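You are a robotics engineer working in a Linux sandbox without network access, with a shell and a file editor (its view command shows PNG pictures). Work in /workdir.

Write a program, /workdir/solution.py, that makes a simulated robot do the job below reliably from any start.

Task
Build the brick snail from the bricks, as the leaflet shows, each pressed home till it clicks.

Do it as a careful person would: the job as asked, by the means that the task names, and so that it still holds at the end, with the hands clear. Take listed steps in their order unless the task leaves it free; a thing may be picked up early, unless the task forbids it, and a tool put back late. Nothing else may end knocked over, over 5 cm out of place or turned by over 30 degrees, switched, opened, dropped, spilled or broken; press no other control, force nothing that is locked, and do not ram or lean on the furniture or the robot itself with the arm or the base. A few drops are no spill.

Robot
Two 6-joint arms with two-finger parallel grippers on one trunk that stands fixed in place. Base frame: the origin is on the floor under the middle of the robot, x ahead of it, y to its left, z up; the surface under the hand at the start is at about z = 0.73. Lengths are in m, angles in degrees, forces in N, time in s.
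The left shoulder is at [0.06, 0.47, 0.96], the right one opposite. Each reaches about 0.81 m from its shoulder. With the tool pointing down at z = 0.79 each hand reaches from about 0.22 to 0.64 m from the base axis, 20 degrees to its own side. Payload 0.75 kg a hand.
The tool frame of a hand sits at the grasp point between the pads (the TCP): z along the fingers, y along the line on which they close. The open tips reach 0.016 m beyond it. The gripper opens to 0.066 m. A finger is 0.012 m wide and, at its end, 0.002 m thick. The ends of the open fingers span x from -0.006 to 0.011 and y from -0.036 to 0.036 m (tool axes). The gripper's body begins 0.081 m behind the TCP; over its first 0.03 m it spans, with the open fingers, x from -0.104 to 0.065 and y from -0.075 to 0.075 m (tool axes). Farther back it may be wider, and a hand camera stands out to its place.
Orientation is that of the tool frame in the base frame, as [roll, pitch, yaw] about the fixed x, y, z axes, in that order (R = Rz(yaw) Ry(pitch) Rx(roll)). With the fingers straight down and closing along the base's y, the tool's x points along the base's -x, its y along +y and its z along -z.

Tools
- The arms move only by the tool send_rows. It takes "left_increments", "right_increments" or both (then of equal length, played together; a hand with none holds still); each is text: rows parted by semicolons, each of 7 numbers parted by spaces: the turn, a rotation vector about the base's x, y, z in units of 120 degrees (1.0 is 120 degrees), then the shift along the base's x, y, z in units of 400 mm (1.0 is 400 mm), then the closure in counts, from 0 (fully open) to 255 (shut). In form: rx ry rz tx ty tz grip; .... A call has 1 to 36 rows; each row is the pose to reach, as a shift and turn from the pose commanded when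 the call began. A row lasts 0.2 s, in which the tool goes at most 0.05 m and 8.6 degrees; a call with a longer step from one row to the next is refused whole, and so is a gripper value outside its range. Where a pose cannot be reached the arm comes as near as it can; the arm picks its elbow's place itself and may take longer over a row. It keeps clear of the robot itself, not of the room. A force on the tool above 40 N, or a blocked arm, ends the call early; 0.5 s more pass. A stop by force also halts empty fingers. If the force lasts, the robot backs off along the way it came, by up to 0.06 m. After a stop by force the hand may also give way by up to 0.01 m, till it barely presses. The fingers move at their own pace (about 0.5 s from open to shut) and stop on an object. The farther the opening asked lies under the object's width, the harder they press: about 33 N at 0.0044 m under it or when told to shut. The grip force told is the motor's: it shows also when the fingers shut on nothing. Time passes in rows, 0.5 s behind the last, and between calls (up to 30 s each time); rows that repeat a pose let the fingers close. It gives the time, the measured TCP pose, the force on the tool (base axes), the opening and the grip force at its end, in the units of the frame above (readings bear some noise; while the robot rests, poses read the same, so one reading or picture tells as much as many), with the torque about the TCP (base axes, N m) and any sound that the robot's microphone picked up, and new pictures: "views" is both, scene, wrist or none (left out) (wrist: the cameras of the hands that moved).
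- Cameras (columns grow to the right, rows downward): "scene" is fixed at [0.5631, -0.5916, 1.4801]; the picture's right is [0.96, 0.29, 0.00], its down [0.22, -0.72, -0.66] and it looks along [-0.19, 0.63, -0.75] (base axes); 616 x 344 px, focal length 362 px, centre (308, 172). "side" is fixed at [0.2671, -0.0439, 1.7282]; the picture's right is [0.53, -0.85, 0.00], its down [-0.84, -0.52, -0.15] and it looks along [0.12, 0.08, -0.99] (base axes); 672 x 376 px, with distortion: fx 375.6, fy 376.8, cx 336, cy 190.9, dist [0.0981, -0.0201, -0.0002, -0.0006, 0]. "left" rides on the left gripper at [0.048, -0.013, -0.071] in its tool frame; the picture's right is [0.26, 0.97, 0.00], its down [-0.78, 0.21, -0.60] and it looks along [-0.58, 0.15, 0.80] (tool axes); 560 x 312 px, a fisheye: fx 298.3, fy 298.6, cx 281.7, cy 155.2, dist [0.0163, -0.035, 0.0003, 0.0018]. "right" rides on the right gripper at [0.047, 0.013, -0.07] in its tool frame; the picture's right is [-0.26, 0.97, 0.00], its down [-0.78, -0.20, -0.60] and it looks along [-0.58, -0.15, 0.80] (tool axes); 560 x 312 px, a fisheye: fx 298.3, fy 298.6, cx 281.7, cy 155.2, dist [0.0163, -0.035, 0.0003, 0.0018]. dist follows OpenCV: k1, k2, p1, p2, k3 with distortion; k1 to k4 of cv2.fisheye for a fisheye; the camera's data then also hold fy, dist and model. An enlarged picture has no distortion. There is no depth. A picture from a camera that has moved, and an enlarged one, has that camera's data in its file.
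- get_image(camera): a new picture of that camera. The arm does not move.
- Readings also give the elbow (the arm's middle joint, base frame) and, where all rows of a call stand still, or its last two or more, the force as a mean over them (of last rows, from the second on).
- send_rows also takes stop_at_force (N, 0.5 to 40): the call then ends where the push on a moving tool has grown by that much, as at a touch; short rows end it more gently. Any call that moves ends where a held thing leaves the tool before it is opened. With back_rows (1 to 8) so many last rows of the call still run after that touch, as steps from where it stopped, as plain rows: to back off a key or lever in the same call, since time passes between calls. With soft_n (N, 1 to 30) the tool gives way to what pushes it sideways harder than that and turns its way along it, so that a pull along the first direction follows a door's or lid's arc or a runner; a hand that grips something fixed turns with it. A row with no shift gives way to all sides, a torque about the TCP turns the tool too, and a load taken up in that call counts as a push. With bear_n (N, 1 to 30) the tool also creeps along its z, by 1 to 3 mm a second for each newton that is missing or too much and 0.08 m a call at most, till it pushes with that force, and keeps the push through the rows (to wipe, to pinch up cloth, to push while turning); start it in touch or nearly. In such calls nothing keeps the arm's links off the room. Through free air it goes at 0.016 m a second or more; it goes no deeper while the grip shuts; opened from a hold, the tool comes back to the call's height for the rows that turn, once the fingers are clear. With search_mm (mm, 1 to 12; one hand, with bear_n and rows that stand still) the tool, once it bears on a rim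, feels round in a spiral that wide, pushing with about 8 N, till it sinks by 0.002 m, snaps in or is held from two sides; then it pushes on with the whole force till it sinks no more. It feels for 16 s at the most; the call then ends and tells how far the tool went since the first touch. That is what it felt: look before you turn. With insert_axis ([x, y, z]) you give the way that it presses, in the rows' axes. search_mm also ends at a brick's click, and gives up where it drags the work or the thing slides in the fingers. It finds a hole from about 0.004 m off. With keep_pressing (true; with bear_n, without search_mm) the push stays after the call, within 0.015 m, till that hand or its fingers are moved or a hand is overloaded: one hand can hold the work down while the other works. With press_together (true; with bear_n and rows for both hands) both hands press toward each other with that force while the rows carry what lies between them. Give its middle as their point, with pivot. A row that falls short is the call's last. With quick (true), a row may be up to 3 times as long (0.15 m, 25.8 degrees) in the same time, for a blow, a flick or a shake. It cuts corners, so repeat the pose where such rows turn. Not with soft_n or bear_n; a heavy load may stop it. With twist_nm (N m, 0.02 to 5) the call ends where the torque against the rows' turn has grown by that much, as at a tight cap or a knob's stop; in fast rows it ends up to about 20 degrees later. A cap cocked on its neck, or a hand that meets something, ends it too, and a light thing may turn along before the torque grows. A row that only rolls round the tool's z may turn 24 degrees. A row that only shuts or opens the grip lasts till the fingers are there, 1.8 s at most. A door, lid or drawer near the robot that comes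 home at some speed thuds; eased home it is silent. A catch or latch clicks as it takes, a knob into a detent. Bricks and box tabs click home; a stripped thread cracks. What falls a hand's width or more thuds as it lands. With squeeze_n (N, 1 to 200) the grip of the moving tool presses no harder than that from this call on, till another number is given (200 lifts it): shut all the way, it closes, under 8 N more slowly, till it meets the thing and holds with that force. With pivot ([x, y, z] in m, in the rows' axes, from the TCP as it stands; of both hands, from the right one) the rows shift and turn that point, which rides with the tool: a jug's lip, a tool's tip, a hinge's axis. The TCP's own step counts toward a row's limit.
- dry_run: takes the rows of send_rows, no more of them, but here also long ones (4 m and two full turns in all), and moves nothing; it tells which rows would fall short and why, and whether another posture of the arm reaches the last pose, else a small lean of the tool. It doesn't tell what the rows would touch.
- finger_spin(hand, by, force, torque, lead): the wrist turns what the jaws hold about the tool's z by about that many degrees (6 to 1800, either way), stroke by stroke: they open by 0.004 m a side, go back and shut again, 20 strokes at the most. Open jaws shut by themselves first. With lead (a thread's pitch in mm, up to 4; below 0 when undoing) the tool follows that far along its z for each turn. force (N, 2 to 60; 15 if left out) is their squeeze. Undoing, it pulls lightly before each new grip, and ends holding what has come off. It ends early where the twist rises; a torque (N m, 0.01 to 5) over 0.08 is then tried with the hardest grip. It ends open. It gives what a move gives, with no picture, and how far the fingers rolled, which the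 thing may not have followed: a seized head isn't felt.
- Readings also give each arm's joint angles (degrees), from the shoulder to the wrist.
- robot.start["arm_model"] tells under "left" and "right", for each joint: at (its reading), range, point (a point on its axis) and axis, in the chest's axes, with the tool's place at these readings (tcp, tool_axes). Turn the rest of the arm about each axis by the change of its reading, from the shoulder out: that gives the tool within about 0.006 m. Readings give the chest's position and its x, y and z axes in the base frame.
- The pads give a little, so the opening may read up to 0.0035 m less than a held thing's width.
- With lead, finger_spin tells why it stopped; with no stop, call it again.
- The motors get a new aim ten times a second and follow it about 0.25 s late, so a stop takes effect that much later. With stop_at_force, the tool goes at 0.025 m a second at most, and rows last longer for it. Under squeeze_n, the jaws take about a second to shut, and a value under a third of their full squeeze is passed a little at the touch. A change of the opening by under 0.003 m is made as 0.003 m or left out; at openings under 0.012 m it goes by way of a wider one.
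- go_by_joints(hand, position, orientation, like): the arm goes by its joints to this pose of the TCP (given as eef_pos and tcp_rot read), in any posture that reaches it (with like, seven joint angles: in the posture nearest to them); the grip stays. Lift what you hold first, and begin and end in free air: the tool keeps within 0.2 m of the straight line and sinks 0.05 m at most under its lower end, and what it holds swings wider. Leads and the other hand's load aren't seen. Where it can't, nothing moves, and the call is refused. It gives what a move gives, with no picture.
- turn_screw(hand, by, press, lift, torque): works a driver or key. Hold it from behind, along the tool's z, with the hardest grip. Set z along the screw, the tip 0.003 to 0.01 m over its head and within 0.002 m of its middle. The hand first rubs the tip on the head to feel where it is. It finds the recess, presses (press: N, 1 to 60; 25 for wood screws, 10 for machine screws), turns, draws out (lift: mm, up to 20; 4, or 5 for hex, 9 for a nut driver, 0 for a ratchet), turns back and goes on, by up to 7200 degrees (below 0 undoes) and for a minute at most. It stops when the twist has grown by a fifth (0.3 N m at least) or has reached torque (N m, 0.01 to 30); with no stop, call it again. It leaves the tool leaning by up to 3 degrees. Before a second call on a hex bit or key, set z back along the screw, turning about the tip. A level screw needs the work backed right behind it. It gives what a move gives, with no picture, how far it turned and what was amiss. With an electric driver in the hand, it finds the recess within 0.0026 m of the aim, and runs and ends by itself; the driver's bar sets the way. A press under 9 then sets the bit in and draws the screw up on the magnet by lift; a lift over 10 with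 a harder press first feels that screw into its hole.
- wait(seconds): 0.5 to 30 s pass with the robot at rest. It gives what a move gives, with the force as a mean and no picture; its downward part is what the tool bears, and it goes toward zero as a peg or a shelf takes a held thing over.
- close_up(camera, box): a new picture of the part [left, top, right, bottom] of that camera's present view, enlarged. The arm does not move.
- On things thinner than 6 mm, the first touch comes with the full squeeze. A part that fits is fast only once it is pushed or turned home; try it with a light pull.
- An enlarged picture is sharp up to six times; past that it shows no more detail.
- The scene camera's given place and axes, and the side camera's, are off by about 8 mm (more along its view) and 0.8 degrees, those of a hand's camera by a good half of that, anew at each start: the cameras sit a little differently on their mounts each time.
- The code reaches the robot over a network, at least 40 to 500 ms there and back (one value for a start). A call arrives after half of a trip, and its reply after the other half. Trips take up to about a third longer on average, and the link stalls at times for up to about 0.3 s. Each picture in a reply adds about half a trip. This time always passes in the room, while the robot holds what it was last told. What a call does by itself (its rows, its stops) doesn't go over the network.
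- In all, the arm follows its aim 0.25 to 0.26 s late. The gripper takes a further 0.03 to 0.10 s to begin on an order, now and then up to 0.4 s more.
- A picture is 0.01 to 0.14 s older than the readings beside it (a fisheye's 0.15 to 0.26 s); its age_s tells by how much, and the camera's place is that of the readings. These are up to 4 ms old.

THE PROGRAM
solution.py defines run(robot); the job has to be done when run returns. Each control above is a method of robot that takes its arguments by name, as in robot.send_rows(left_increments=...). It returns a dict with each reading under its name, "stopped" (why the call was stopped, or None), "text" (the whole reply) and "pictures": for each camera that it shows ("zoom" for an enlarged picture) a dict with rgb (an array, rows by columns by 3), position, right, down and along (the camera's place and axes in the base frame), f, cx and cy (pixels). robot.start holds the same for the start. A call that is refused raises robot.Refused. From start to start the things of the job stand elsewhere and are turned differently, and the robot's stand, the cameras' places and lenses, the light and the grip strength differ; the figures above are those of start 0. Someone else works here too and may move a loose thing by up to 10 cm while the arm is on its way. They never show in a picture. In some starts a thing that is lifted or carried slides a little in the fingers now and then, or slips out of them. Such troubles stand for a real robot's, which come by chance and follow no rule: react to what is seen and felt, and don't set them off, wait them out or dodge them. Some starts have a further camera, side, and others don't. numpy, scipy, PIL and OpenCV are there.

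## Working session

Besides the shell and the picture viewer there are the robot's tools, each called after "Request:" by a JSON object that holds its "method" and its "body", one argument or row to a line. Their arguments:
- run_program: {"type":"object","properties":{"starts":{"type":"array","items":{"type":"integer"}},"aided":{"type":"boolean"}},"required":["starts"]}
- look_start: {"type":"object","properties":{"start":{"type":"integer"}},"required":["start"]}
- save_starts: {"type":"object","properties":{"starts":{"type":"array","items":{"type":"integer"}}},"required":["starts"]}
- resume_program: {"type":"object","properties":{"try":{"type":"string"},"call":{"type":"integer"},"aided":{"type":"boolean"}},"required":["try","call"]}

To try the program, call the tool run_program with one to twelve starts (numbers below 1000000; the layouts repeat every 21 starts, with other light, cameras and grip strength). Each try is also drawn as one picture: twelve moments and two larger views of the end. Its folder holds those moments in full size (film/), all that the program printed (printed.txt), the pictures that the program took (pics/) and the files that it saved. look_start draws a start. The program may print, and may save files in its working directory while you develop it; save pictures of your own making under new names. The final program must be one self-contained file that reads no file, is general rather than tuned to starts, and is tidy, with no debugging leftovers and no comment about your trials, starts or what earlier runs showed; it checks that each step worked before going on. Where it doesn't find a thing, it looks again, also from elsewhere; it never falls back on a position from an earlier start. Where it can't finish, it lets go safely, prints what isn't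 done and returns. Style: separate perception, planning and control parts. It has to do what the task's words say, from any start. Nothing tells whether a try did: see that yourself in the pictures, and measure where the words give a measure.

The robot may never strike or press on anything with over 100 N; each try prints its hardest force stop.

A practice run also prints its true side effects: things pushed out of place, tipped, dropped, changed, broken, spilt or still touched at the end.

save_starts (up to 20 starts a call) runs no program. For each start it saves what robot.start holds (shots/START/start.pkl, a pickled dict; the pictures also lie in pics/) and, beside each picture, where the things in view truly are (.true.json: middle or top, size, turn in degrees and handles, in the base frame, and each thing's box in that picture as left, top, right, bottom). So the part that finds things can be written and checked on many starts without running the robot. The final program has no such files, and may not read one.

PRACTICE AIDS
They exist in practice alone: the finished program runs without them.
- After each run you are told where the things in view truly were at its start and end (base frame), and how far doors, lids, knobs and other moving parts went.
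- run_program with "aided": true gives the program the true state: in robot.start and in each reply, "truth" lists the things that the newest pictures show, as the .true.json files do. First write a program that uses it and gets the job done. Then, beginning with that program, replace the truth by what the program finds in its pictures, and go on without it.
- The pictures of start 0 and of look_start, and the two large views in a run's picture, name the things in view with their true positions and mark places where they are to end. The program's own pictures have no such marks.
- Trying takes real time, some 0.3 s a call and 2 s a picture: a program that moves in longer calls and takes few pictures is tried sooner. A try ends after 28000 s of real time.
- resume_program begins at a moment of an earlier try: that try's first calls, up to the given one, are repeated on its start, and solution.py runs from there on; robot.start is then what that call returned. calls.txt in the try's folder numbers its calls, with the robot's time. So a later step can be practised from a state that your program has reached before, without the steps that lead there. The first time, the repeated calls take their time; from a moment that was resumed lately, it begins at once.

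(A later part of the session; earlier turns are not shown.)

```bash
cd /workdir; cat src/d_hand_eye.py src/e_finding.py
```

```text
# ======================================================================================
# Perception: the hand in its own camera.
# ======================================================================================

FINGER_TIP = 16 * MM
FINGER_WEDGE = MM * np.array([(5.2, 0, 16), (-5.2, 0, 16), (-24.8, 5.3, -40), (-24.8, 26.1, -40), (16.2, 26.1, -40)])
FINGER_KNUCKLE = MM * np.array([(13.9 + 11.6 * np.cos(a), y, -52.2 + 11.6 * np.sin(a))
                                for a in np.arange(12) * np.pi / 6 for y in (4.4, 23.6)])
FINGER_ROOT = MM * box_corners((-25, 3, -58), (10, 27, -40))


def on_fingers(points, opening):
    """Points of one finger, placed on both, in the tool's frame."""
    return [(points + (0, opening / 2, 0)) * (1, side, 1) for side in (1, -1)]


def block_fingers(view, mount, opening):
    for part in (FINGER_WEDGE, FINGER_KNUCKLE, FINGER_ROOT):
        for corners in on_fingers(part, opening):
            view.block(apply(inverse(mount), corners), grow=3)


def finger_outline(view, mount, opening):
    """Points on the outline of the finger ends (camera frame) and the outward normals in the picture."""
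    points, normals = [], []
    for corners in on_fingers(FINGER_WEDGE, opening):
        corners = apply(inverse(mount), corners)
        pixels = view.project(corners)
        ring = ConvexHull(pixels).vertices
        for i, j in zip(ring, np.roll(ring, -1)):
            if min(i, j) < 2:
                i, j = sorted((i, j))
                normal = unit(pixels[j] - pixels[i])[::-1] * (1, -1)
                normal *= np.sign(normal @ (pixels[i] - pixels.mean(0)))
                for share in np.linspace(0.1, 0.9, 10) if j < 2 else np.linspace(0.02, 0.4, 20):
                    points.append(corners[i] + share * (corners[j] - corners[i]))
                    normals.append(normal)
    return np.array(points), np.array(normals)


def fit_mount(views, mount, opening):
    """The camera's true place on the hand, from the outline of the dark fingers, and how well the worse one fits.

    Of views from several places the brightest pixels are taken, so that dark things behind drop out.
    """
    view = views[0]
    grey = np.max([other.rgb.mean(2) for other in views], axis=0).astype(np.float32)
    grey /= np.median(grey[:len(grey) // 2])
    for step, blur in ((2.5 * MM, 3.5), (0.6 * MM, 1.5), (0.15 * MM, 0.8)):
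        points, normals = finger_outline(view, mount, opening)
        offsets = np.array(list(itertools.product(range(-9, 10), repeat=3))) * step
        pixels = view.project(points - offsets[:, None])
        gx, gy = (lookup(slope, pixels) for slope in gradients(grey, blur))
        rise = gx * normals[:, 0] + gy * normals[:, 1] - np.abs(gy * normals[:, 0] - gx * normals[:, 1])
        scores = rise / (np.abs(rise) + 0.1 / blur)
        best = scores.mean(1).argmax()
        mount = mount @ shift(*offsets[best])
    return mount, min(half.mean() for half in np.array_split(scores[best], 2))


def between_the_pads(seen, kind):
    """The pose in the tool's frame that a part takes when the pads shut on it."""
    if kind is PLATE:
        return seen
    if kind is ROUND and abs(seen[1, 2]) < 0.7:
        across = unit(np.array([0, 1, 0]) - seen[1, 2] * seen[:3, 2])
    else:
        across = max((sign * axis for axis in seen[:3, :3].T for sign in (1, -1)), key=lambda axis: axis[1])
    middle = apply(seen, UP * (kind.height + STUD_HEIGHT) / 2)
    return shift(middle[0], 0, middle[2]) @ pose(turn(np.cross(across, (0, 1, 0)))) @ shift(*-middle) @ seen


def fit_held(view, kind, mount, held, expected):
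    """Fits a brick in the fingers. If it has slid, other places along the pads are tried."""
    def attempt(guess):
        start = inverse(mount) @ guess
        prior = start, spread(start, 3 * MM, 3 * MM, 3 * DEG, 3 * DEG)
        return refine(view, kind.alone, refine(view, kind.alone, start, 2.5 * MM, prior).pose, 0.7 * MM, prior)

    best = attempt(held)
    if best.score < max(expected, 0.5):
        slides = itertools.product((-6, -3, 0, 3, 6), (-3, 0, 3, 6), (-20, -10, 0, 10, 20))
        others = [attempt(pose(turn((0, tilt * DEG, 0)), (x * MM, 0, z * MM)) @ held) for x, z, tilt in slides]
        better = [fit for fit in others if fit.score > best.score + 0.04]
        best = max([best] + better, key=lambda fit: (fit.score - 0.3) * fit.count)
    return best


def offset_from(target, brick, kind):
    """How far the worst stud of a brick is off to the side of its target, and how high the brick stands."""
    relative = inverse(target) @ brick
    return np.linalg.norm((apply(relative, kind.sockets) - kind.sockets)[:, :2], axis=1).max(), relative[2, 3]


def hangs_on(view, model, brick, target, screens):
    """Whether the plate has come up with a brick that was lifted off `target`; poses in the camera's frame."""
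    tilts = [(0, 0, 0), (4, 0, 0), (-4, 0, 0), (0, 4, 0), (0, -4, 0)]
    guesses = [brick @ pose(turn(np.array(tilt) * DEG), -3 * MM * UP) @ inverse(target) for tilt in tilts]
    fit = max((refine(view, model, guess, 3 * MM, screens=screens) for guess in guesses), key=lambda fit: fit.score)
    log('    hang? %.2f' % fit.score, fmt(difference(inverse(fit.pose) @ brick, target))) #D
    return fit.score > 0.5 and norm(difference(brick, fit.pose @ target)[:3]) < 6 * MM


def misfit(view, model, plate, place):
    """How far a built brick stands above its place, with the plate at this pose in the camera's frame."""
    screens = [(kind, plate @ at) for kind, at in model if at is not place.pose]
    fits = []
    for rise in np.arange(0, 4.6, 1.5) * MM:
        guess = plate @ raised(place.pose, rise)
        prior = guess, spread(guess, 0.4 * MM, 2 * MM, 1.5 * DEG, 0.5 * DEG)
        fits.append(refine(view, place.kind.alone, guess, 0.8 * MM, prior, screens))
    fit = max(fits, key=lambda fit: fit.score)
    log('    misfit', place, '%.2f n%d' % (fit.score, fit.count), fmt(difference(inverse(plate) @ fit.pose, place.pose))) #D
    return apply(inverse(plate @ place.pose) @ fit.pose, place.kind.sockets)[:, 2].max() if fit.score > 0.44 else np.inf


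# ======================================================================================
# Perception: finding the plate, the bricks and the free table in a view from above.
# ======================================================================================

AREA_NEAR, AREA_FAR, AREA_SIDE = 0.14, 0.80, 0.53
AREA = np.array(list(itertools.product(np.linspace(AREA_NEAR + 0.02, AREA_FAR - 0.02, 40),
                                       np.linspace(0.03 - AREA_SIDE, AREA_SIDE - 0.03, 60), [TABLE])))
GRAIN = 0.8 * MM
GLARE = 0.5
STUD_LEVEL = TABLE + BRICK_HEIGHT + STUD_HEIGHT
BOX = MM * box_corners((-52, -52, 0), (52, 52, 78))
# Middles and half sizes of the room kept round the box and round the sticker that juts out over its near edge.
BOX_AND_STICKER = MM * np.array([((0, 0), (60, 60)), ((-62, 0), (26, 46))])

TINTS = dict(white=(0, 0, 0), black=(0, 0, 0), yellow=(0.54, 0.26, -0.8), red=(0.81, -0.35, -0.47), blue=(-0.65, -0.1, 0.75))

Sighting = namedtuple("Sighting", "kind pose tint score")
Litter = namedtuple("Litter", "spot tint")
Census = namedtuple("Census", "plate loose ground")


def zoom_boxes(view):
    """Parts of a fixed camera's picture that cover the work area finely enough when enlarged."""
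    grid = AREA[view.shows(view.pixels(AREA), 0)]
    pixels, scales = view.pixels(grid), view.focal / np.linalg.norm(grid - view.frame[:3, 3], axis=1)
    boxes = []
    while len(pixels):
        first = pixels[:, 1].argmin()
        size, margin = np.minimum(view.size * GRAIN * scales[first], view.size), 15 * MM * scales[first]
        band = pixels[:, 1] < pixels[first, 1] + size[1] - 2 * margin
        low = np.clip(np.array([pixels[band, 0].min(), pixels[first, 1]]) - margin, 0, view.size - size)
        high = low + size
        done = ((pixels >= np.where(low > 0, low + margin - 1, -1))
                & (pixels <= np.where(high < view.size - 0.5, high - margin, np.inf))).all(1)
        boxes.append([round(value) for value in (*low, *high)])
        pixels, scales = pixels[~done], scales[~done]
    return boxes


def from_above(views):
    """Joins views from one place into the picture that a camera there would take looking straight down."""
    eye = views[0].frame[:3, 3]
    size = round(2 * AREA_SIDE / GRAIN), round((AREA_FAR - AREA_NEAR) / GRAIN)
    top = View(dict(rgb=np.zeros((*size[::-1], 3)), position=eye, right=(0, -1, 0), down=(-1, 0, 0), along=-UP,
                    f=(eye[2] - TABLE) / GRAIN, cx=(AREA_SIDE - eye[1]) / GRAIN, cy=(AREA_FAR - eye[0]) / GRAIN), GLARE)
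    total = np.zeros((*size[::-1], 4), np.float32)
    for view in views:
        inside = np.pad(view.blocked[1:-1, 1:-1] == 0, 1).astype(np.uint8)
        weight = np.minimum(cv2.distanceTransform(inside, cv2.DIST_L2, 3), 25)[..., None]
        layers = np.concatenate([view.rgb * weight, weight], -1)
        total += cv2.warpPerspective(layers, np.linalg.inv(top.rays()) @ view.rays(), size)
    top.rgb = (total[..., :3] / np.maximum(total[..., 3:], 1e-3)).clip(0, 255).astype(np.uint8)
    top.blocked = cv2.dilate((total[..., 3] < 1).astype(np.uint8), np.ones((5, 5)))
    return top


def stud_spots(top):
    """Places in a view from above that look like a stud, the clearest first."""
    scale = top.focal / (top.frame[2, 3] - STUD_LEVEL)
    gx, gy = (slope.mean(2) for slope in top.slopes)
    response = np.zeros_like(gx)
    for angle in np.arange(16) * np.pi / 8:
        cos, sin = np.float32([np.cos(angle), np.sin(angle)])
        across, sideways = gx * cos + gy * sin, np.abs(gy * cos - gx * sin)
        for radius, sign in ((STUD_INNER, 1), (STUD_OUTER, -1)):
            clean = np.maximum(np.maximum(sign * across, -GLARE * sign * across) - 0.7 * sideways - 0.004, 0)
            back = np.float32([[1, 0, -radius * scale * cos], [0, 1, -radius * scale * sin]])
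            response += cv2.warpAffine(clean / (clean + 0.03), back, tuple(top.size)) / 32
    rows, columns = np.nonzero((response == cv2.dilate(response, np.ones((15, 15)))) & (response > 0.27) & (top.blocked == 0))
    order = np.argsort(-response[rows, columns])
    return top.ground(np.c_[columns, rows][order], STUD_LEVEL)


def fit_level(view, bodies, guess, slack):
    """Refines the pose of a group that lies level on the table; the guess is in the base frame."""
    seen = inverse(view.frame) @ guess
    prior = seen, spread(seen, 10 * MM, 8 * MM, 1 * DEG, 8 * DEG)
    return refine(view, bodies, refine(view, bodies, seen, slack, prior).pose, 1 * MM, prior)


def on_the_table(view, frame):
    """The pose on the table that looks most like this pose in the camera's frame."""
    found = view.frame @ frame
    return flat_pose(*view.ground(view.project(frame[:3, 3]), TABLE), yaw_of(found))


def mostly_seen(view, kind, frame):
    return view.shows(view.project(apply(frame, kind.point))).mean() > 0.7


def best_turn(search, kind, step):
    yaws = np.arange(0, kind.symmetry, step) if kind.symmetry else [0]
    return max((search.best(kind.alone, flat_pose(*search.spot[:2], TABLE, yaw)) for yaw in yaws), key=lambda found: found[0])


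def find_plate(top, spots, model):
    """Looks for the plate, with what is built on it, where studs are crowded. Returns its fit or None."""
    best = -np.inf, None
    for _ in range(3):
        close = np.linalg.norm(spots[:, None] - spots, axis=2) < 70 * MM
        if len(spots) == 0 or close.sum(1).max() < 12:
            break
        crowd = close[close.sum(1).argmax()]
        middle = np.r_[spots[crowd, :2].mean(0), TABLE + PLATE_HEIGHT + 2 * MM]
        _, guess = best_turn(Search(top, middle, 70 * MM, 0.13, 1.2 * MM), PLATE, 1.5 * DEG)
        seen = fit_level(top, PLATE.alone, guess, 3 * MM).pose
        for twin in PLATE.twins():
            fit = fit_level(top, model, top.frame @ count_studs(top, model, seen @ twin, guess), 1 * MM)
            weight = evidence(top, model, fit.pose)
            log('    plate? %.2f %.0f' % (fit.score, weight), (top.frame @ fit.pose)[:3, 3]) #D
            if fit.score > 0.36 and mostly_seen(top, PLATE, fit.pose) and weight > best[0]:
                best = weight, fit
        if best[1] is not None:
            break
        spots = spots[~crowd]
    return best[1]


def colours_of(view, kind, frame):
    """The logarithmic colours of the pixels that a brick covers at this pose in the camera's frame."""
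    inner = (kind.corners - kind.corners.mean(0)) * 0.85 + kind.corners.mean(0)
    mask = np.zeros_like(view.blocked)
    cv2.fillConvexPoly(mask, cv2.convexHull(view.project(apply(frame, inner)).astype(np.int32)), 1)
    return view.log[mask > 0]


def hues(colours):
    return colours - colours.mean(-1, keepdims=True)


def tint_of(colours):
    """The hue of the more vivid of these colours: a vector, of unit length unless they are pale."""
    vividness = np.linalg.norm(hues(colours), axis=1)
    tint = np.median(hues(colours)[vividness >= np.median(vividness)], axis=0)
    return tint / max(norm(tint), 0.6)


def find_brick(top, spot):
    """Tries every kind of brick round a spot. Returns the kind that fits best and its fit."""
    search = Search(top, spot - 2 * MM * UP, 27 * MM, 62 * MM, GRAIN)
    fits = [(kind, fit_level(top, kind.alone, best_turn(search, kind, 2.4 * MM / kind.half[0])[1], 2.5 * MM))
            for kind in (ROUND, TWO, SLOPE, THREE, FOUR)]
    return max(fits, key=lambda option: (option[1].score - 0.38) * option[1].count)


def find_parts(top, model):
    """Sightings of the plate and of the upright bricks, and the view with all these blocked out."""
    spots, found = stud_spots(top), []
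    top = copy.copy(top)
    top.blocked = top.blocked.copy()

    def note(kind, fit, bodies):
        found.append(Sighting(kind, on_the_table(top, fit.pose), tint_of(colours_of(top, kind, fit.pose)), fit.score))
        for shape, place in bodies:
            top.block(apply(fit.pose @ place, np.r_[shape.corners, shape.studs]), grow=2)

    fit = find_plate(top, spots, model)
    if fit:
        note(PLATE, fit, model)
    for spot in spots[top.shows(top.pixels(spots))][:160]:
        for _ in range(2):
            if not top.shows(top.pixels(spot)):
                break
            kind, fit = find_brick(top, spot)
            if fit.score < 0.53 or fit.stud_score < 0.4 or not mostly_seen(top, kind, fit.pose):
                break
            note(kind, fit, kind.alone)
    return found, top


def merged(known, fresh):
    """Adds what only a further view shows, shifted by as much as the two views differ on the things round it."""
    gaps = np.array([[apart(a.pose, b.pose) + (a.kind is not b.kind or norm(a.tint - b.tint) > 0.6)
                      for b in fresh] for a in known]).reshape(len(known), len(fresh))
    pairs = [(known[i], fresh[j]) for i, j in zip(*linear_sum_assignment(np.minimum(gaps, 0.06))) if gaps[i, j] < 0.06]
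    result = list(known)
    for sighting in fresh:
        if any(sighting is b for _, b in pairs):
            continue
        if pairs:
            weights = [1 / (apart(b.pose, sighting.pose) ** 2 + 0.05 ** 2) ** 2 for _, b in pairs]
            offset = np.average([a.pose[:3, 3] - b.pose[:3, 3] for a, b in pairs], axis=0, weights=weights)
            sighting = sighting._replace(pose=shift(*offset) @ sighting.pose)
        rivals = [other for other in result if apart(other.pose, sighting.pose) < other.kind.half[1] + sighting.kind.half[1] - 6 * MM]
        if all(other.kind.half[0] < sighting.kind.half[0] for other in rivals):
            result = [other for other in result if not any(other is rival for rival in rivals)] + [sighting]
    return result


def among(frame, others):
    return sum(apart(frame, other) < 20 * MM for other in others)


def allot(sightings, places, doubted):
    """Pairs sightings with the places that still need a brick. Those at doubted poses are the last choice."""
    def cost(sighting, place):
        if sighting.kind is not place.kind:
            return 9
        return norm(sighting.tint - TINTS[place.colour]) - sighting.score + 0.5 * among(sighting.pose, doubted)

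    costs = np.array([[cost(sighting, place) for place in places] for sighting in sightings]).reshape(len(sightings), len(places))
    return [Piece(places[j].colour, places[j].kind, sightings[i].pose)
            for i, j in zip(*linear_sum_assignment(np.minimum(costs, 0.3))) if costs[i, j] < 0.3]


def has_colour(view, piece, frame):
    """Whether most of what a piece would cover, at this pose in the camera's frame, has its colour."""
    if not view.shows(view.project(apply(frame, piece.kind.core))):
        return False
    colours = colours_of(view, piece.kind, frame)
    tints = hues(colours) / np.maximum(np.linalg.norm(hues(colours), axis=1, keepdims=True), 1.1)
    alike = np.linalg.norm(tints - TINTS[piece.colour], axis=1) < 0.45
    dark = colours.mean(1) < np.percentile(view.log[::8, ::8].mean(2), 75) - 0.9
    return (alike & {"black": dark, "white": ~dark}.get(piece.colour, True)).mean() > 0.5


def stray_guesses(view, piece, spot, columns):
    """Poses round a spot, on the table or on the columns, at which the edges of a brick fit best; level and leaning."""
    kind, searches, guesses = piece.kind, [], []
    for step in itertools.product(np.arange(-2, 3) * 32 * MM, repeat=2):
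        corners = spot + (*step, 0) + box_corners((-12 * MM, -12 * MM, 0), (12 * MM, 12 * MM, 0))
        for level in set(np.max([np.where(level_gaps(corners, c) < 0, c.top, TABLE) for c in columns], axis=0).round(3)):
            foot = np.r_[spot[:2] + step, level]
            if view.shows(view.pixels(foot + 15 * MM * UP)):
                searches.append((foot, Search(view, foot + 15 * MM * UP, 17 * MM, norm(kind.half) + 30 * MM, GRAIN)))
    for rest in kind.rests():
        yaws = np.arange(0, 2 * np.pi if abs(rest[2, 2]) < 0.9 else kind.symmetry or DEG, min(3 * MM / kind.half[0], 12 * DEG))
        tries = [search.best(kind.alone, flat_pose(*foot, yaw) @ rest, most=120) for foot, search in searches for yaw in yaws]
        ranked = (guess for _, guess in sorted(tries, key=lambda found: -found[0]))
        guesses += itertools.islice((guess for guess in ranked if has_colour(view, piece, inverse(view.frame) @ guess)), 8)
    tilts = 14 * DEG * np.array([(0, 0, 0), (1, 0, 0), (-1, 0, 0), (0, 1, 0), (0, -1, 0)])
    return [nudged(guess @ shift(*kind.core), np.r_[0, 0, 0, tilt]) @ shift(*-kind.core) for guess in guesses for tilt in tilts]


def find_stray(view, piece, spot, model, plate):
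    """Looks round a spot for a brick that may lie anyhow: (the weight of the evidence, its pose or None).

    `plate` is the model's pose in the camera's frame. What a guess would hide of the model counts against it.
    """
    kind, best = piece.kind, (12, None)
    screens = [(shape, plate @ at) for shape, at in model]
    inside = kind.core + 0.6 * (kind.outline - kind.core)
    unscreened = evidence(view, model, plate)
    for guess in stray_guesses(view, piece, spot, [column_of(shape, view.frame @ at) for shape, at in screens]):
        seen = inverse(view.frame) @ guess
        for slack in (4 * MM, 2 * MM, 1 * MM):
            fit = refine(view, kind.alone, seen, slack, (seen, spread(seen, 6 * MM, 6 * MM, 8 * DEG, 8 * DEG)), screens)
            seen = fit.pose
        free = all(shape.depth(apply(inverse(at) @ seen, inside)).max() < 0 for shape, at in screens)
        if free and fit.score > FAIR_FIT and has_colour(view, piece, seen):
            weight = evidence(view, kind.alone, seen, screens) + min(evidence(view, model, plate, [(kind, seen)]) - unscreened, 0)
            find_stray.all.append((weight, fit, norm(tint_of(colours_of(view, kind, seen)) - TINTS[piece.colour]))) #D
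            best = max(best, (weight, view.frame @ seen), key=lambda found: found[0])
    return best
find_stray.all = [] #D


class Ground:
    """A map of where the table is bare but for the parts.

    It is made from a view `top`, and from `rest`, the same with the parts blocked out.
    `blocks` are the dark boxes that stand on the table, `litter` is what is small and unknown there.
    """

    CELL = 5 * GRAIN

    def __init__(self, top, rest, sightings, earlier=None):
        ticks = np.arange(AREA_NEAR, AREA_FAR, self.CELL), np.arange(-AREA_SIDE, AREA_SIDE, self.CELL)
        self.grid = np.stack(np.broadcast_arrays(ticks[0][:, None], ticks[1], TABLE), -1)
        pixels = top.pixels(self.grid)
        slope = np.sqrt(sum((part ** 2).mean(2) for part in gradients(top.log, 1.5)))
        smooth = (lookup(cv2.dilate(slope, np.ones((5, 5))), pixels) < 0.024) & top.shows(pixels)
        labels = cv2.connectedComponents(self._grown(smooth, -8 * MM).astype(np.uint8), connectivity=4)[1]
        bare, parts = np.zeros_like(smooth), np.zeros_like(smooth)
        for sighting in sightings:
            gaps = level_gaps(self.grid, column_of(sighting.kind, sighting.pose))
            votes = np.bincount(labels[gaps < 40 * MM], minlength=2)[1:]
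            bare |= (labels == votes.argmax() + 1) & (votes.max() > 0)
            parts |= gaps < 22 * MM
        grey = cv2.GaussianBlur(top.log.mean(2), (0, 0), 2)
        dark = (grey < np.median(lookup(grey, pixels)[bare | parts]) - 0.45).astype(np.uint8) & (top.blocked == 0)
        strays = np.unique(labels[~self._hull(parts) | (lookup(dark, pixels) > 0)])
        bare = self._grown(self._grown(bare | (labels > 0) & ~np.isin(labels, strays), 14 * MM), -6 * MM)
        table = self._hull(bare)
        self.extent = self._grown(self._hull(parts), 60 * MM) | (earlier.extent if earlier else False)
        self.ever_clear = self._grown(bare | parts & table, -8 * MM) | (earlier.ever_clear if earlier else False)
        free = (bare | parts & table) & self.extent
        self._room = self._depth(free) - self._depth(~free)
        self.litter = self._litter(rest, pixels, bare)
        shade = (lookup(dark, pixels) > 0) & smooth & ~parts
        self.blocks = self._blocks(top, shade, table & ~bare, top.shows(pixels)) or (earlier.blocks if earlier else [])

    def _litter(self, rest, pixels, bare):
        """Small patches on the table whose colour is neither its own nor that of a shadow on it."""
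        colours = lookup(cv2.GaussianBlur(rest.log, (0, 0), 1.5), pixels)
        off = colours - np.median(colours[bare], axis=0)
        unlike = (np.linalg.norm(hues(off), axis=2) > 0.09) | (off.mean(2) < -0.7)
        patches = self._patches(self._grown(unlike & rest.shows(pixels), -1.2 * self.CELL))
        return [Litter(self.grid[patch].mean(0), tint_of(colours[patch])) for patch in patches
                if 3 <= patch.sum() < (70 * MM / self.CELL) ** 2 and self.ever_clear[patch].mean() > 0.5]

    def _blocks(self, top, dark, covered, shown):
        """Boxes, each put where its outline takes in most of a dark patch and least of the bare table."""
        blocks = []
        for patch in self._patches(self._grown(self._grown(dark, -10 * MM), 14 * MM)):
            if (patch & covered).sum() > (40 * MM / self.CELL) ** 2:
                votes = patch - 0.03 * shown - self.ever_clear
                spots = self.grid[::2, ::2][self._grown(patch, 30 * MM)[::2, ::2]]
                spot = max(spots, key=lambda spot: votes[self._outline(top, spot + BOX)].sum())
                log('  box?', spot, '%.2f' % (patch[self._outline(top, spot + BOX) & shown].mean()), patch[self._outline(top, spot + BOX)].sum()) #D
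                if patch[self._outline(top, spot + BOX) & shown].mean() > 0.4:
                    blocks += [Column(shift(*spot[:2] + at), half, TABLE + BOX[-1, 2] + 2 * MM) for at, half in BOX_AND_STICKER]
        return blocks

    def _outline(self, top, corners):
        """The cells that a convex body hides in a view from above."""
        cells = (top.ground(top.pixels(corners), TABLE) - self.grid[0, 0])[:, 1::-1] / self.CELL
        return cv2.fillConvexPoly(np.zeros(self.grid.shape[:2], np.uint8), cv2.convexHull(np.rint(cells).astype(np.int32)), 1) > 0

    def _depth(self, mask):
        """For each cell of a region: how far it is from the nearest cell outside."""
        return np.minimum(cv2.distanceTransform(mask.astype(np.uint8), cv2.DIST_L2, 5), 250) * self.CELL

    def _grown(self, mask, by):
        return self._depth(~mask) <= by if by > 0 else self._depth(mask) > -by

    @staticmethod
    def _patches(mask):
        count, labels = cv2.connectedComponents(mask.astype(np.uint8))
        return (labels == label for label in range(1, count))

    @staticmethod
    def _hull(mask):
        hull = np.zeros(mask.shape, np.uint8)
        if mask.any():
            cv2.fillConvexPoly(hull, cv2.convexHull(cv2.findNonZero(mask.astype(np.uint8))), 1)
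        return hull > 0

    def _read(self, field, points):
        cells = np.rint((points[..., :2] - self.grid[0, 0, :2]) / self.CELL).astype(int).clip(0, np.array(field.shape) - 1)
        return field[cells[..., 0], cells[..., 1]]

    def room(self, points):
        """How far inside the bare table these points lie."""
        return self._read(self._room, points)

    def gap(self, points):
        """How far these points are from the nearest block."""
        return np.min([np.ones(points.shape[:-1])] + [level_gaps(points, block) for block in self.blocks], axis=0)

    def spots(self, radius):
        spots = self.grid[::4, ::4].reshape(-1, 3)
        return spots[self.room(spots) > radius]


def survey(tops, model, places, doubted, ground):
    """Takes in views from above, one after the other, until the plate and a brick for each place are found."""
    sightings, views = [], []
    for top in tops:
        fresh, rest = find_parts(top, model)
        views.append((len(fresh), top, rest))
        sightings = merged(sightings, fresh)
        plate = max((seen for seen in sightings if seen.kind is PLATE), key=lambda seen: seen.score, default=None)
        loose = allot(sightings, places, doubted)
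        log('  SURVEY', len(fresh), len(sightings), len(loose), 'of', len(places), bool(plate), ['%.2f' % seen.score for seen in fresh]); draw_top(top, fresh) #D
        if plate and len(loose) == len(places) and not any(among(piece.pose, doubted) for piece in loose):
            break
    _, top, rest = max(views, key=lambda view: view[0])
    return plate and Census(plate.pose, loose, Ground(top, rest, sightings, ground))
```

```bash
cd /workdir; cat src/f_kinematics.py; sed -n 1,345p src/g_plans.py
```

```text
# ======================================================================================
# Planning: the arm's kinematics.
# ======================================================================================

class Chain:
    """One arm: waist, shoulder, elbow and a wrist of three axes that meet in a point.

    `bias` is what has to be added to the joints' readings to give their true angles, as far as known.
    """

    def __init__(self, model, chest):
        used = [k for k, axis in enumerate(model["axis"]) if norm(axis) > 0.5]
        self.used, self.bias = used, np.zeros(6)
        self.limits = np.array(model["range"])[used] * DEG
        points = apply(chest, np.array(model["point"])[used])
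        self.shoulder = points[1]
        self.hand = np.sign(model["axis"][0][2])
        self.upper = norm(points[2] - points[1])
        self.fore = norm(points[4] - points[2])
        self.tool = norm(apply(chest, model["tcp"]) - points[4])
        upper = points[2] - points[1]
        self.crook = np.arctan2(norm(upper[:2]), upper[2]) - model["at"][1] * DEG

    def links(self, q):
        """The elbow's place, the wrist's place and the tool's pose."""
        plane = turn(UP * self.hand * q[0])
        elbow = self.shoulder + self.upper * plane @ (np.sin(q[1] + self.crook), 0, np.cos(q[1] + self.crook))
        fore = plane @ turn((0, q[1] + q[2], 0))
        wrist = elbow + self.fore * fore[:, 2]
        axes = fore @ turn(UP * self.hand * q[3]) @ turn((0, q[4], 0)) @ turn(UP * self.hand * q[5])
        return elbow, wrist, pose(axes, wrist + self.tool * axes[:, 2])

    def forward(self, q):
        return self.links(q)[2]

    def stretch(self, frame):
        """How far the wrist is from the shoulder when the tool is at `frame`."""
        return norm(frame[:3, 3] - self.tool * frame[:3, 2] - self.shoulder)

    def solve(self, frame, near=None):
        """The joint angles for a tool pose, elbow up. Out of reach, the arm is stretched toward it.

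        The last joint is not sent the long way round from `near` for a pose just past its end.
        """
        reach = frame[:3, 3] - self.tool * frame[:3, 2] - self.shoulder
        span = norm(reach)
        bearing = np.arctan2(reach[1], reach[0])
        inner, bend = np.arccos(np.clip([
            (self.upper ** 2 + span ** 2 - self.fore ** 2) / (2 * self.upper * span),
            (span ** 2 - self.upper ** 2 - self.fore ** 2) / (2 * self.upper * self.fore)], -1, 1))
        lean = np.arctan2(norm(reach[:2]), reach[2]) - inner
        rest = (turn(UP * bearing) @ turn((0, lean + bend, 0))).T @ frame[:3, :3]
        q = np.array([self.hand * bearing, lean - self.crook, bend + self.crook,
                      self.hand * np.arctan2(rest[1, 2], rest[0, 2]), np.arccos(np.clip(rest[2, 2], -1, 1)),
                      self.hand * np.arctan2(rest[2, 1], -rest[2, 0])])
        if near is not None and abs(wrap(q[5] - near[5])) < 25 * DEG:
            q[5] = near[5] + wrap(q[5] - near[5])
        return q

    def steps(self, start, end):
        """Joint angles from `start` to `end`, kept inside their limits, each no more than a row from the last."""
        end = np.clip(end, self.limits[:, 0] + DEG, self.limits[:, 1] - DEG)
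        step = difference(self.forward(end), self.forward(start))
        if norm(step[:3]) < 0.048 and norm(step[3:]) < 8.3 * DEG and np.abs(end - start).max() < 20 * DEG:
            return [end]
        middle = (start + end) / 2
        return self.steps(start, middle) + self.steps(middle, end)

    def jacobian(self, q):
        here = self.forward(q)
        return np.array([difference(self.forward(q + 1e-4 * step), here) / 1e-4 for step in np.eye(6)]).T


# ======================================================================================
# Planning: grasps, free spots and the plate's place.
# ======================================================================================

DOWN = pose(turn((0, np.pi, 0)))
GRIP_DEPTH = 11.5 * MM
STUD_SPAN = PITCH + 2 * STUD_OUTER
FULL_OPENING = 66 * MM
PICK_REACH, SEAT_REACH = 0.59, 0.56
BODY_FRONT = 0.255
AMPLE, SCANT = 7 * MM, 1.5 * MM
RISKY = 4.5
JOINT_MARGINS = np.array([14, 1.5, 8, 14, 14, 14]) * DEG

Column = namedtuple("Column", "pose half top")
Hold = namedtuple("Hold", "cost tool width rest", defaults=[np.eye(4)])
Grasp = namedtuple("Grasp", "cost tool opening rest")
Relay = namedtuple("Relay", "chain grasp target")
Drag = namedtuple("Drag", "chain tool move")


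def column_of(kind, frame):
    """The upright box that a part takes up."""
    corners = apply(frame, np.r_[kind.corners, kind.studs])
    across = unit(max(frame[:2, :3].T, key=norm))
    footprint = flat_pose(0, 0, 0, np.arctan2(across[1], across[0]))
    inside = apply(inverse(footprint), corners)
    low, high = inside.min(0), inside.max(0)
    return Column(footprint @ shift(*(low + high)[:2] / 2), (high - low)[:2] / 2, high[2])


def level_gaps(points, column):
    outside = np.abs(apply(inverse(column.pose), points)[..., :2]) - column.half
    return np.linalg.norm(np.maximum(outside, 0), axis=-1) + np.minimum(outside.max(-1), 0)


def clearance(points, columns):
    """How near the points come to the columns. Height above a column counts as room."""
    return min([np.maximum(level_gaps(points, c), 2 * (points[..., 2] - c.top)).min() for c in columns], default=1.0)


def hand_body():
    """Points on the fingers' rail, the camera, the housing opposite it and the wrist, in the tool's frame."""
    rail = [(x, y, z) for x, z in ((-38, -99), (-28, -81), (-7, -81), (14, -81), (28, -99)) for y in range(-75, 76, 15)]
    camera = [(x, y, z) for x, z in ((30, -80), (45, -69), (55, -69), (65, -78)) for y in (-24, -8, 8, 24)]
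    housing = [(x, y, z) for x, z in ((-60, -114), (-82, -104), (-104, -96), (-114, -114)) for y in (-22, 0, 22)]
    wrist = [(52 * np.cos(a), 52 * np.sin(a), z) for a in np.arange(12) * 30 * DEG for z in (-150, -185, -220)]
    return MM * np.array(rail + camera + housing + wrist)


HAND_BODY = hand_body()
FINGER = MM * np.array([(share * (6 + 0.34 * min(h, 56)), side * (2.5 + 0.43 * min(h, 56)), 16 - h)
                        for h in (0, 4, 8, 12, 18, 26, 36, 46, 56, 66, 76, 86) for share in (-1, -0.5, 0, 0.5, 1) for side in (0, 1)])


def hand_points(opening):
    return np.concatenate([*on_fingers(FINGER, opening), HAND_BODY])


def block_arm(view, chain, q):
    """Marks what an arm hides of a fixed camera's view. Its upper part is bent at a corner behind the elbow."""
    ball = unit(np.array([step for step in itertools.product((-1, 0, 1), repeat=3) if any(step)]))
    elbow, wrist, tool = chain.links(q)
    corner = chain.shoulder + 0.95 * (chain.links(q - (0, chain.crook, 0, 0, 0, 0))[0] - chain.shoulder)
    rods = [(chain.shoulder - 0.1 * UP, chain.shoulder, 60 * MM), (chain.shoulder, corner, 33 * MM),
            (corner, elbow, 56 * MM), (elbow, wrist, 50 * MM)]
    bodies = [np.r_[start + radius * ball, end + radius * ball] for start, end, radius in rods]
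    for body in bodies + [np.r_[wrist + 60 * MM * ball, apply(tool, hand_points(FULL_OPENING))]]:
        view.block(apply(inverse(view.frame), body))


def uncovering_poses(picture, chain, first, others):
    """The few of the other poses in which an arm lets a fixed camera see what it hides in the first."""
    def shown(tool):
        view = View(picture)
        block_arm(view, chain, chain.solve(tool))
        return view.shows(view.pixels(AREA), 0)

    seen, options, chosen = shown(first), [(shown(tool), tool) for tool in others], []
    while True:
        more, tool = max(options, key=lambda option: (option[0] & ~seen).sum())
        if (more & ~seen).mean() < 0.01:
            return chosen
        seen, chosen = seen | more, chosen + [tool]


def hand_room(tool, opening, columns, moves=np.zeros(3)):
    """The room that the hand has at this pose and on these moves from it. Its body is less surely placed than its fingers."""
    points = apply(tool, hand_points(opening)) + moves
    fingers, body = np.split(points, [-len(HAND_BODY)], axis=-2)
    return min(clearance(fingers, columns), (clearance(body, columns) - 4 * MM) / 2, 3 * (points[..., 2].min() - TABLE - 3 * MM))


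class Layout:
    """What is known of the things on the table.

    `doubted` are poses where a brick was looked for in vain, `foiled` are tool poses where a grasp went wrong,
    and `lost` is a brick that has got away, at its last known pose.
    """

    def __init__(self):
        self.ground = self.plate = self.lost = None
        self.loose, self.built = [], []
        self.doubted, self.foiled = [], []

    def take_in(self, census):
        """Notes where things are now. The ends of a bare plate keep their names."""
        plate = census.plate
        if self.plate and not self.built:
            plate = max((plate @ twin for twin in PLATE.twins()), key=lambda twin: twin[:3, 0] @ self.plate.pose[:3, 0])
        self.plate, self.loose, self.ground = Piece("green", PLATE, plate), census.loose + self.strays(), census.ground

    def lose(self, piece, frame):
        self.loose, self.lost = self.without(piece).loose, Piece(piece.colour, piece.kind, frame)

    def strays(self):
        return [piece for piece in self.loose if piece.astray]

    def unprovided(self, pieces):
        """The empty places that are left when each of these pieces has been given one."""
        places = self.missing()
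        for piece in pieces:
            places.remove(next(filter(piece.matches, places)))
        return places

    def model(self):
        return PLATE.alone + [(brick.kind, brick.pose) for brick in self.built]

    def missing(self):
        return [place for place in LEAFLET if place not in self.built]

    def failures(self, tool):
        return sum(apart(tool, other) < 20 * MM and norm(difference(tool, other)[3:]) < 12 * DEG for other in self.foiled)

    def without(self, piece):
        other = copy.copy(self)
        other.loose = [loose for loose in self.loose if loose is not piece]
        return other

    def columns(self, but=(), near=None, within=0.2):
        parts = [(piece.kind, piece.pose) for piece in self.loose + [self.plate] if piece not in but]
        parts += [(brick.kind, self.plate.pose @ brick.pose) for brick in self.built]
        return self.ground.blocks + [column_of(kind, at) for kind, at in parts if near is None or apart(at, near) < within + kind.half[0]]


def strain(chain, tool):
    """The cost of a low tool pose near the end of the arm's reach or near the robot's body; infinite past them."""
    q = chain.solve(tool) - chain.bias
    spare = np.minimum(q - chain.limits[:, 0], chain.limits[:, 1] - q)
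    stretch = chain.stretch(tool)
    if stretch > PICK_REACH or (spare < JOINT_MARGINS).any() or q[4] < 16 * DEG:
        return np.inf
    told = chain.forward(q)
    jutting = 60 * MM * max(told[0, 0], 0) ** 2 * np.clip(4 * told[0, 2], 0, 1)
    ahead = apply(told, -0.1 * UP)[0] - BODY_FRONT + 16 * MM * told[0, 0] ** 2 - jutting
    excesses = (stretch - 0.55) / 0.04, (8 * DEG - spare[1]) / (4 * DEG), (20 * MM - ahead) / (12 * MM)
    return sum(max(excess, 0) ** 2 for excess in excesses) + abs(q[5]) / 8 if ahead > 0 else np.inf


def within_reach(chain, tool):
    return strain(chain, tool) < np.inf


def holds(kind, for_building):
    """Ways to take an upright part, with the tool's pose in the part's frame."""
    if kind is PLATE:
        places = [(i * PITCH, j * PITCH) for i in range(-5, 6) for j in (-2, 0, 2)]
        for (x, y), quarter, lean in itertools.product(places, range(4), (0, -15, 15, -25, 25)):
            tips = flat_pose(x, y, PLATE_HEIGHT + 1 * MM, quarter * np.pi / 2) @ pose(turn((0, lean * DEG, 0)))
            yield Hold(8 * np.hypot(x, y) + abs(lean) / 15, tips @ shift(z=FINGER_TIP) @ DOWN, STUD_SPAN)
        return
    crosswise = kind is TWO or (kind is THREE and not for_building)
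    yaws = range(0, 360, 15 if kind is ROUND else 90 if crosswise else 180)
    leans = [(0, 0)] if for_building else itertools.product(range(-40, 41, 5), (0, -10, 10))
    for yaw, (lean, sideways) in itertools.product(yaws, leans):
        length, width = kind.half if yaw % 180 == 0 else kind.half[::-1]
        spare = min(max(length - 16 * MM, 0), 6 * MM if for_building else np.inf)
        for along in {0, -spare, spare}:
            depth = GRIP_DEPTH if for_building else 10 * MM if sideways else 8 * MM + abs(lean) * 0.08 * MM
            tips = shift(-3 * MM if kind is SLOPE else 0) @ flat_pose(0, 0, depth, yaw * DEG) @ shift(along)
            tool = tips @ pose(turn((0, lean * DEG, 0)) @ turn((sideways * DEG, 0, 0))) @ shift(z=FINGER_TIP) @ DOWN
            cost = (lean / 25) ** 2 + abs(sideways) / 4 + 40 * abs(along)
            yield Hold(cost, tool, 2 * width + abs(sideways) * 0.2 * MM)


def righting_holds(kind, frame):
    """Ways to take a brick that lies toppled at this pose, each with the rest in which it is then set down.

    Leaning one way to take it and the other way to let go, the hand turns it by up to a quarter turn about the line
    on which the fingers close; the last of the way it may tip by itself. A brick that can only be taken by its top
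    and bottom is first stood on end. The last choice is to move it without turning it up.
    """
    up = frame[2, :3]
    x, y, z = np.eye(3)
    sides = [twin[:3, 1] for twin in kind.twins(24)] if kind is ROUND else [y, -y] + [x, -x] * (kind in (TWO, THREE))
    axes = [(axis, z) for axis in sides if abs(axis @ up) < (0.15 if kind is ROUND else 0.6)]
    axes += [(axis, up if axes else x) for axis in (z, -z) if abs(axis @ up) < 0.6]
    for axis, wanted in axes:
        now, extent = unit(up - (up @ axis) * axis), kind.outline @ axis
        core = np.r_[kind.studs.mean(0)[:2], kind.height / 2]
        core += ((extent.min() + extent.max()) / 2 - core @ axis) * axis
        angle = np.arctan2(axis @ np.cross(now, wanted), now @ wanted) / DEG
        turns = [np.clip(way, -90, 90) for way in (angle, angle - np.copysign(360, angle)) if 20 < abs(way) < 200]
        ways = [(3 * abs(share - 0.5) + 2.5 * (1 - part), share * part * way, part * way)
                for way in turns for part in (1, 0.72) for share in (0.25, 0.33, 0.42, 0.5, 0.58, 0.67, 0.75)]
        ways += [(2.6 + abs(lean) / 40, lean, 0) for lean in (0, -15, 15, -30, 30)]
        for (cost, lean, way), short in itertools.product(ways, (0, 3 * MM, 6 * MM)):
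            back, then = turn(lean * DEG * axis) @ now, turn(way * DEG * axis) @ now
            tool = pose(np.array([np.cross(back, axis), axis, -back]).T, core + (FINGER_TIP - 3 * MM + short) * back)
            rest = kind.resting(np.array([axis, np.cross(then, axis), then]))
            if hand_room(raised(rest @ tool, TABLE), np.ptp(extent) + 10 * MM, []) > 2 * SCANT:
                yield Hold(cost + 100 * short, tool, np.ptp(extent), rest)


def cramp(room):
    """The cost of passing things with no more room than this."""
    return (max(AMPLE - room, 0) / (3 * MM)) ** 2 if room >= SCANT else np.inf


def rate_hold(chain, layout, tool, width, columns, margins=(8 * MM, 5 * MM, 3 * MM)):
    """The cost of bringing the open hand to this pose, and the best opening for it."""
    effort = strain(chain, tool) + max(unit((chain.shoulder - tool[:3, 3])[:2]) @ tool[:2, 2], 0)
    if effort == np.inf:
        return np.inf, 0.0
    safety, opening = -1.0, 0.0
    for margin in margins:
        trial = min(width + 2 * margin, FULL_OPENING)
        room = min(hand_room(tool, trial, columns), (trial - width) / 2)
        safety, opening = max((safety, opening), (room, trial))
        if room >= margin - 1e-6:
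            break
    return effort + cramp(safety) + 3 * layout.failures(tool), opening


def grasps(chain, layout, piece, for_building=False):
    """All ways in which this arm can take a piece, the best first."""
    columns = layout.columns([piece], piece.pose)
    margins = (2.4 * MM,) if piece.kind is PLATE else (8 * MM, 5 * MM, 3 * MM)
    options = righting_holds(piece.kind, piece.pose) if toppled(piece.pose) else holds(piece.kind, for_building)
    found = []
    for hold in sorted(options, key=lambda hold: hold.cost):
        if found and hold.cost > found[0].cost + 2 and piece.kind is not PLATE:
            break
        extra, opening = rate_hold(chain, layout, piece.pose @ hold.tool, hold.width, columns, margins)
        if extra < np.inf:
            found = sorted(found + [Grasp(hold.cost + extra, hold.tool, opening, hold.rest)], key=lambda grasp: grasp.cost)
    return found


def seatings(chain, layout, place, hold):
    """The poses, in the plate's frame, in which a brick so held can be set on its place, with costs, the best first."""
    found = []
    for twin in place.kind.twins(24):
        target = place.pose @ twin
        closing = (target @ hold)[:3, 1]
        across_the_wall = abs(closing[0 if place.kind is ROUND else 1]) > 0.99
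        effort = strain(chain, layout.plate.pose @ target @ hold) if across_the_wall else np.inf
        if effort < np.inf:
            found.append((effort + 100 * apart(target @ hold, shift(*footing(place))), target))
    return sorted(found, key=lambda option: option[0])


def building_grasp(chain, layout, piece, place):
    """The best grasp with which the piece can go straight to its place, if there is a good one."""
    if toppled(piece.pose) or not piece.matches(place):
        return None
    options = [grasp._replace(cost=grasp.cost + cost) for grasp in grasps(chain, layout, piece, for_building=True)
               for cost, _ in seatings(chain, layout, place, grasp.tool)]
    return min(options, key=lambda grasp: grasp.cost, default=None)


def next_holds(builder, layout, piece, rest):
    """The holds with which the building arm could go on with a brick that rests so."""
    if toppled(rest):
        return sorted(righting_holds(piece.kind, rest), key=lambda hold: hold.cost)[:8]
    place, options = next(filter(piece.matches, layout.missing())), list(holds(piece.kind, for_building=True))
    return [hold for hold in options if seatings(builder, layout, place, hold.tool)] or options


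def free_spots(chain, builder, layout, piece, keep_off=()):
    """Spots where the building arm can take a brick up again, the best first, with their costs.

    The building arm itself keeps the patch that both arms reach free, as far as it can.
    """
    spots = layout.ground.spots(18 * MM + norm(piece.kind.half))
    span = np.linalg.norm(spots[:, :2] - builder.shoulder[:2], axis=1)
    room = np.min([level_gaps(spots, column) for column in layout.columns([piece]) + list(keep_off)], axis=0)
    room -= norm(piece.kind.half)
    costs = (np.maximum(30 * MM - room, 0) / (10 * MM)) ** 2 + (np.maximum(span - 0.53, 0) / 0.03) ** 2
    costs += 4 * np.linalg.norm(spots[:, :2] - piece.pose[:2, 3], axis=1)
    if chain is builder:
        costs += 0.7 * (np.linalg.norm(spots[:, :2] - builder.shoulder[:2] * (1, -1), axis=1) < PICK_REACH + 0.04)
    good = np.flatnonzero((room > 8 * MM) & (span < PICK_REACH - 0.02) & (span > 0.25) & (layout.ground.gap(spots) > 75 * MM))
    return [(costs[k], spots[k]) for k in good[np.argsort(costs[good])]]


def best_put_down(chain, builder, layout, piece, grasp, keep_off=()):
    """Where this arm best sets down a brick that it holds so: (cost, the brick's pose or None).

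    A brick is handed on to the building arm only once it is upright.
    """
    best, builder = (np.inf, None), chain if toppled(piece.pose) else builder
    lean, again = norm((grasp.rest @ grasp.tool)[:2, 2]), next_holds(builder, layout, piece, grasp.rest)
    for cost, spot in free_spots(chain, builder, layout, piece, keep_off):
        if cost > best[0]:
            break
        if norm((spot - chain.shoulder)[:2]) > PICK_REACH + chain.tool * lean + 0.02:
            continue
        columns = layout.columns([piece], shift(*spot))
        for yaw in range(0, 360, 20):
            target = flat_pose(*spot, yaw * DEG) @ grasp.rest
            extra, _ = rate_hold(chain, layout, target @ grasp.tool, grasp.opening - 10 * MM, columns, (5 * MM,))
            if cost + extra < best[0]:
                extra += min(hold.cost + rate_hold(builder, layout, target @ hold.tool, hold.width, columns)[0] for hold in again)
                best = min(best, (cost + extra, target), key=lambda option: option[0])
    return best


def plan_relay(chains, builder, layout, piece, keep_off=()):
    """How a brick is best carried to a free spot, or None."""
    best = np.inf, None
    for chain in chains:
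        tried = set()
        for grasp in grasps(chain, layout, piece):
            lean = round(norm((grasp.rest @ grasp.tool)[:2, 2]), 1)
            if grasp.cost < min(best[0], RISKY) and lean not in tried:
                tried.add(lean)
                cost, target = best_put_down(chain, builder, layout, piece, grasp, keep_off)
                best = min(best, (grasp.cost + cost, Relay(chain, grasp, target)), key=lambda option: option[0])
    return best[1]


def plan_making_way(chains, builder, layout, piece, keep_off=()):
    """Another brick that keeps this one from being relayed and can be moved, and where that one must not go."""
    for other in sorted(layout.without(piece).loose, key=lambda other: apart(other.pose, piece.pose)):
        relay = plan_relay(chains, builder, layout.without(other), piece, keep_off)
        if relay:
            needed = [Column(at, piece.kind.half + 15 * MM, TABLE) for at in (piece.pose, relay.target)] + list(keep_off)
            if plan_relay(chains, builder, layout, other, needed):
                return other, needed
    return None
```

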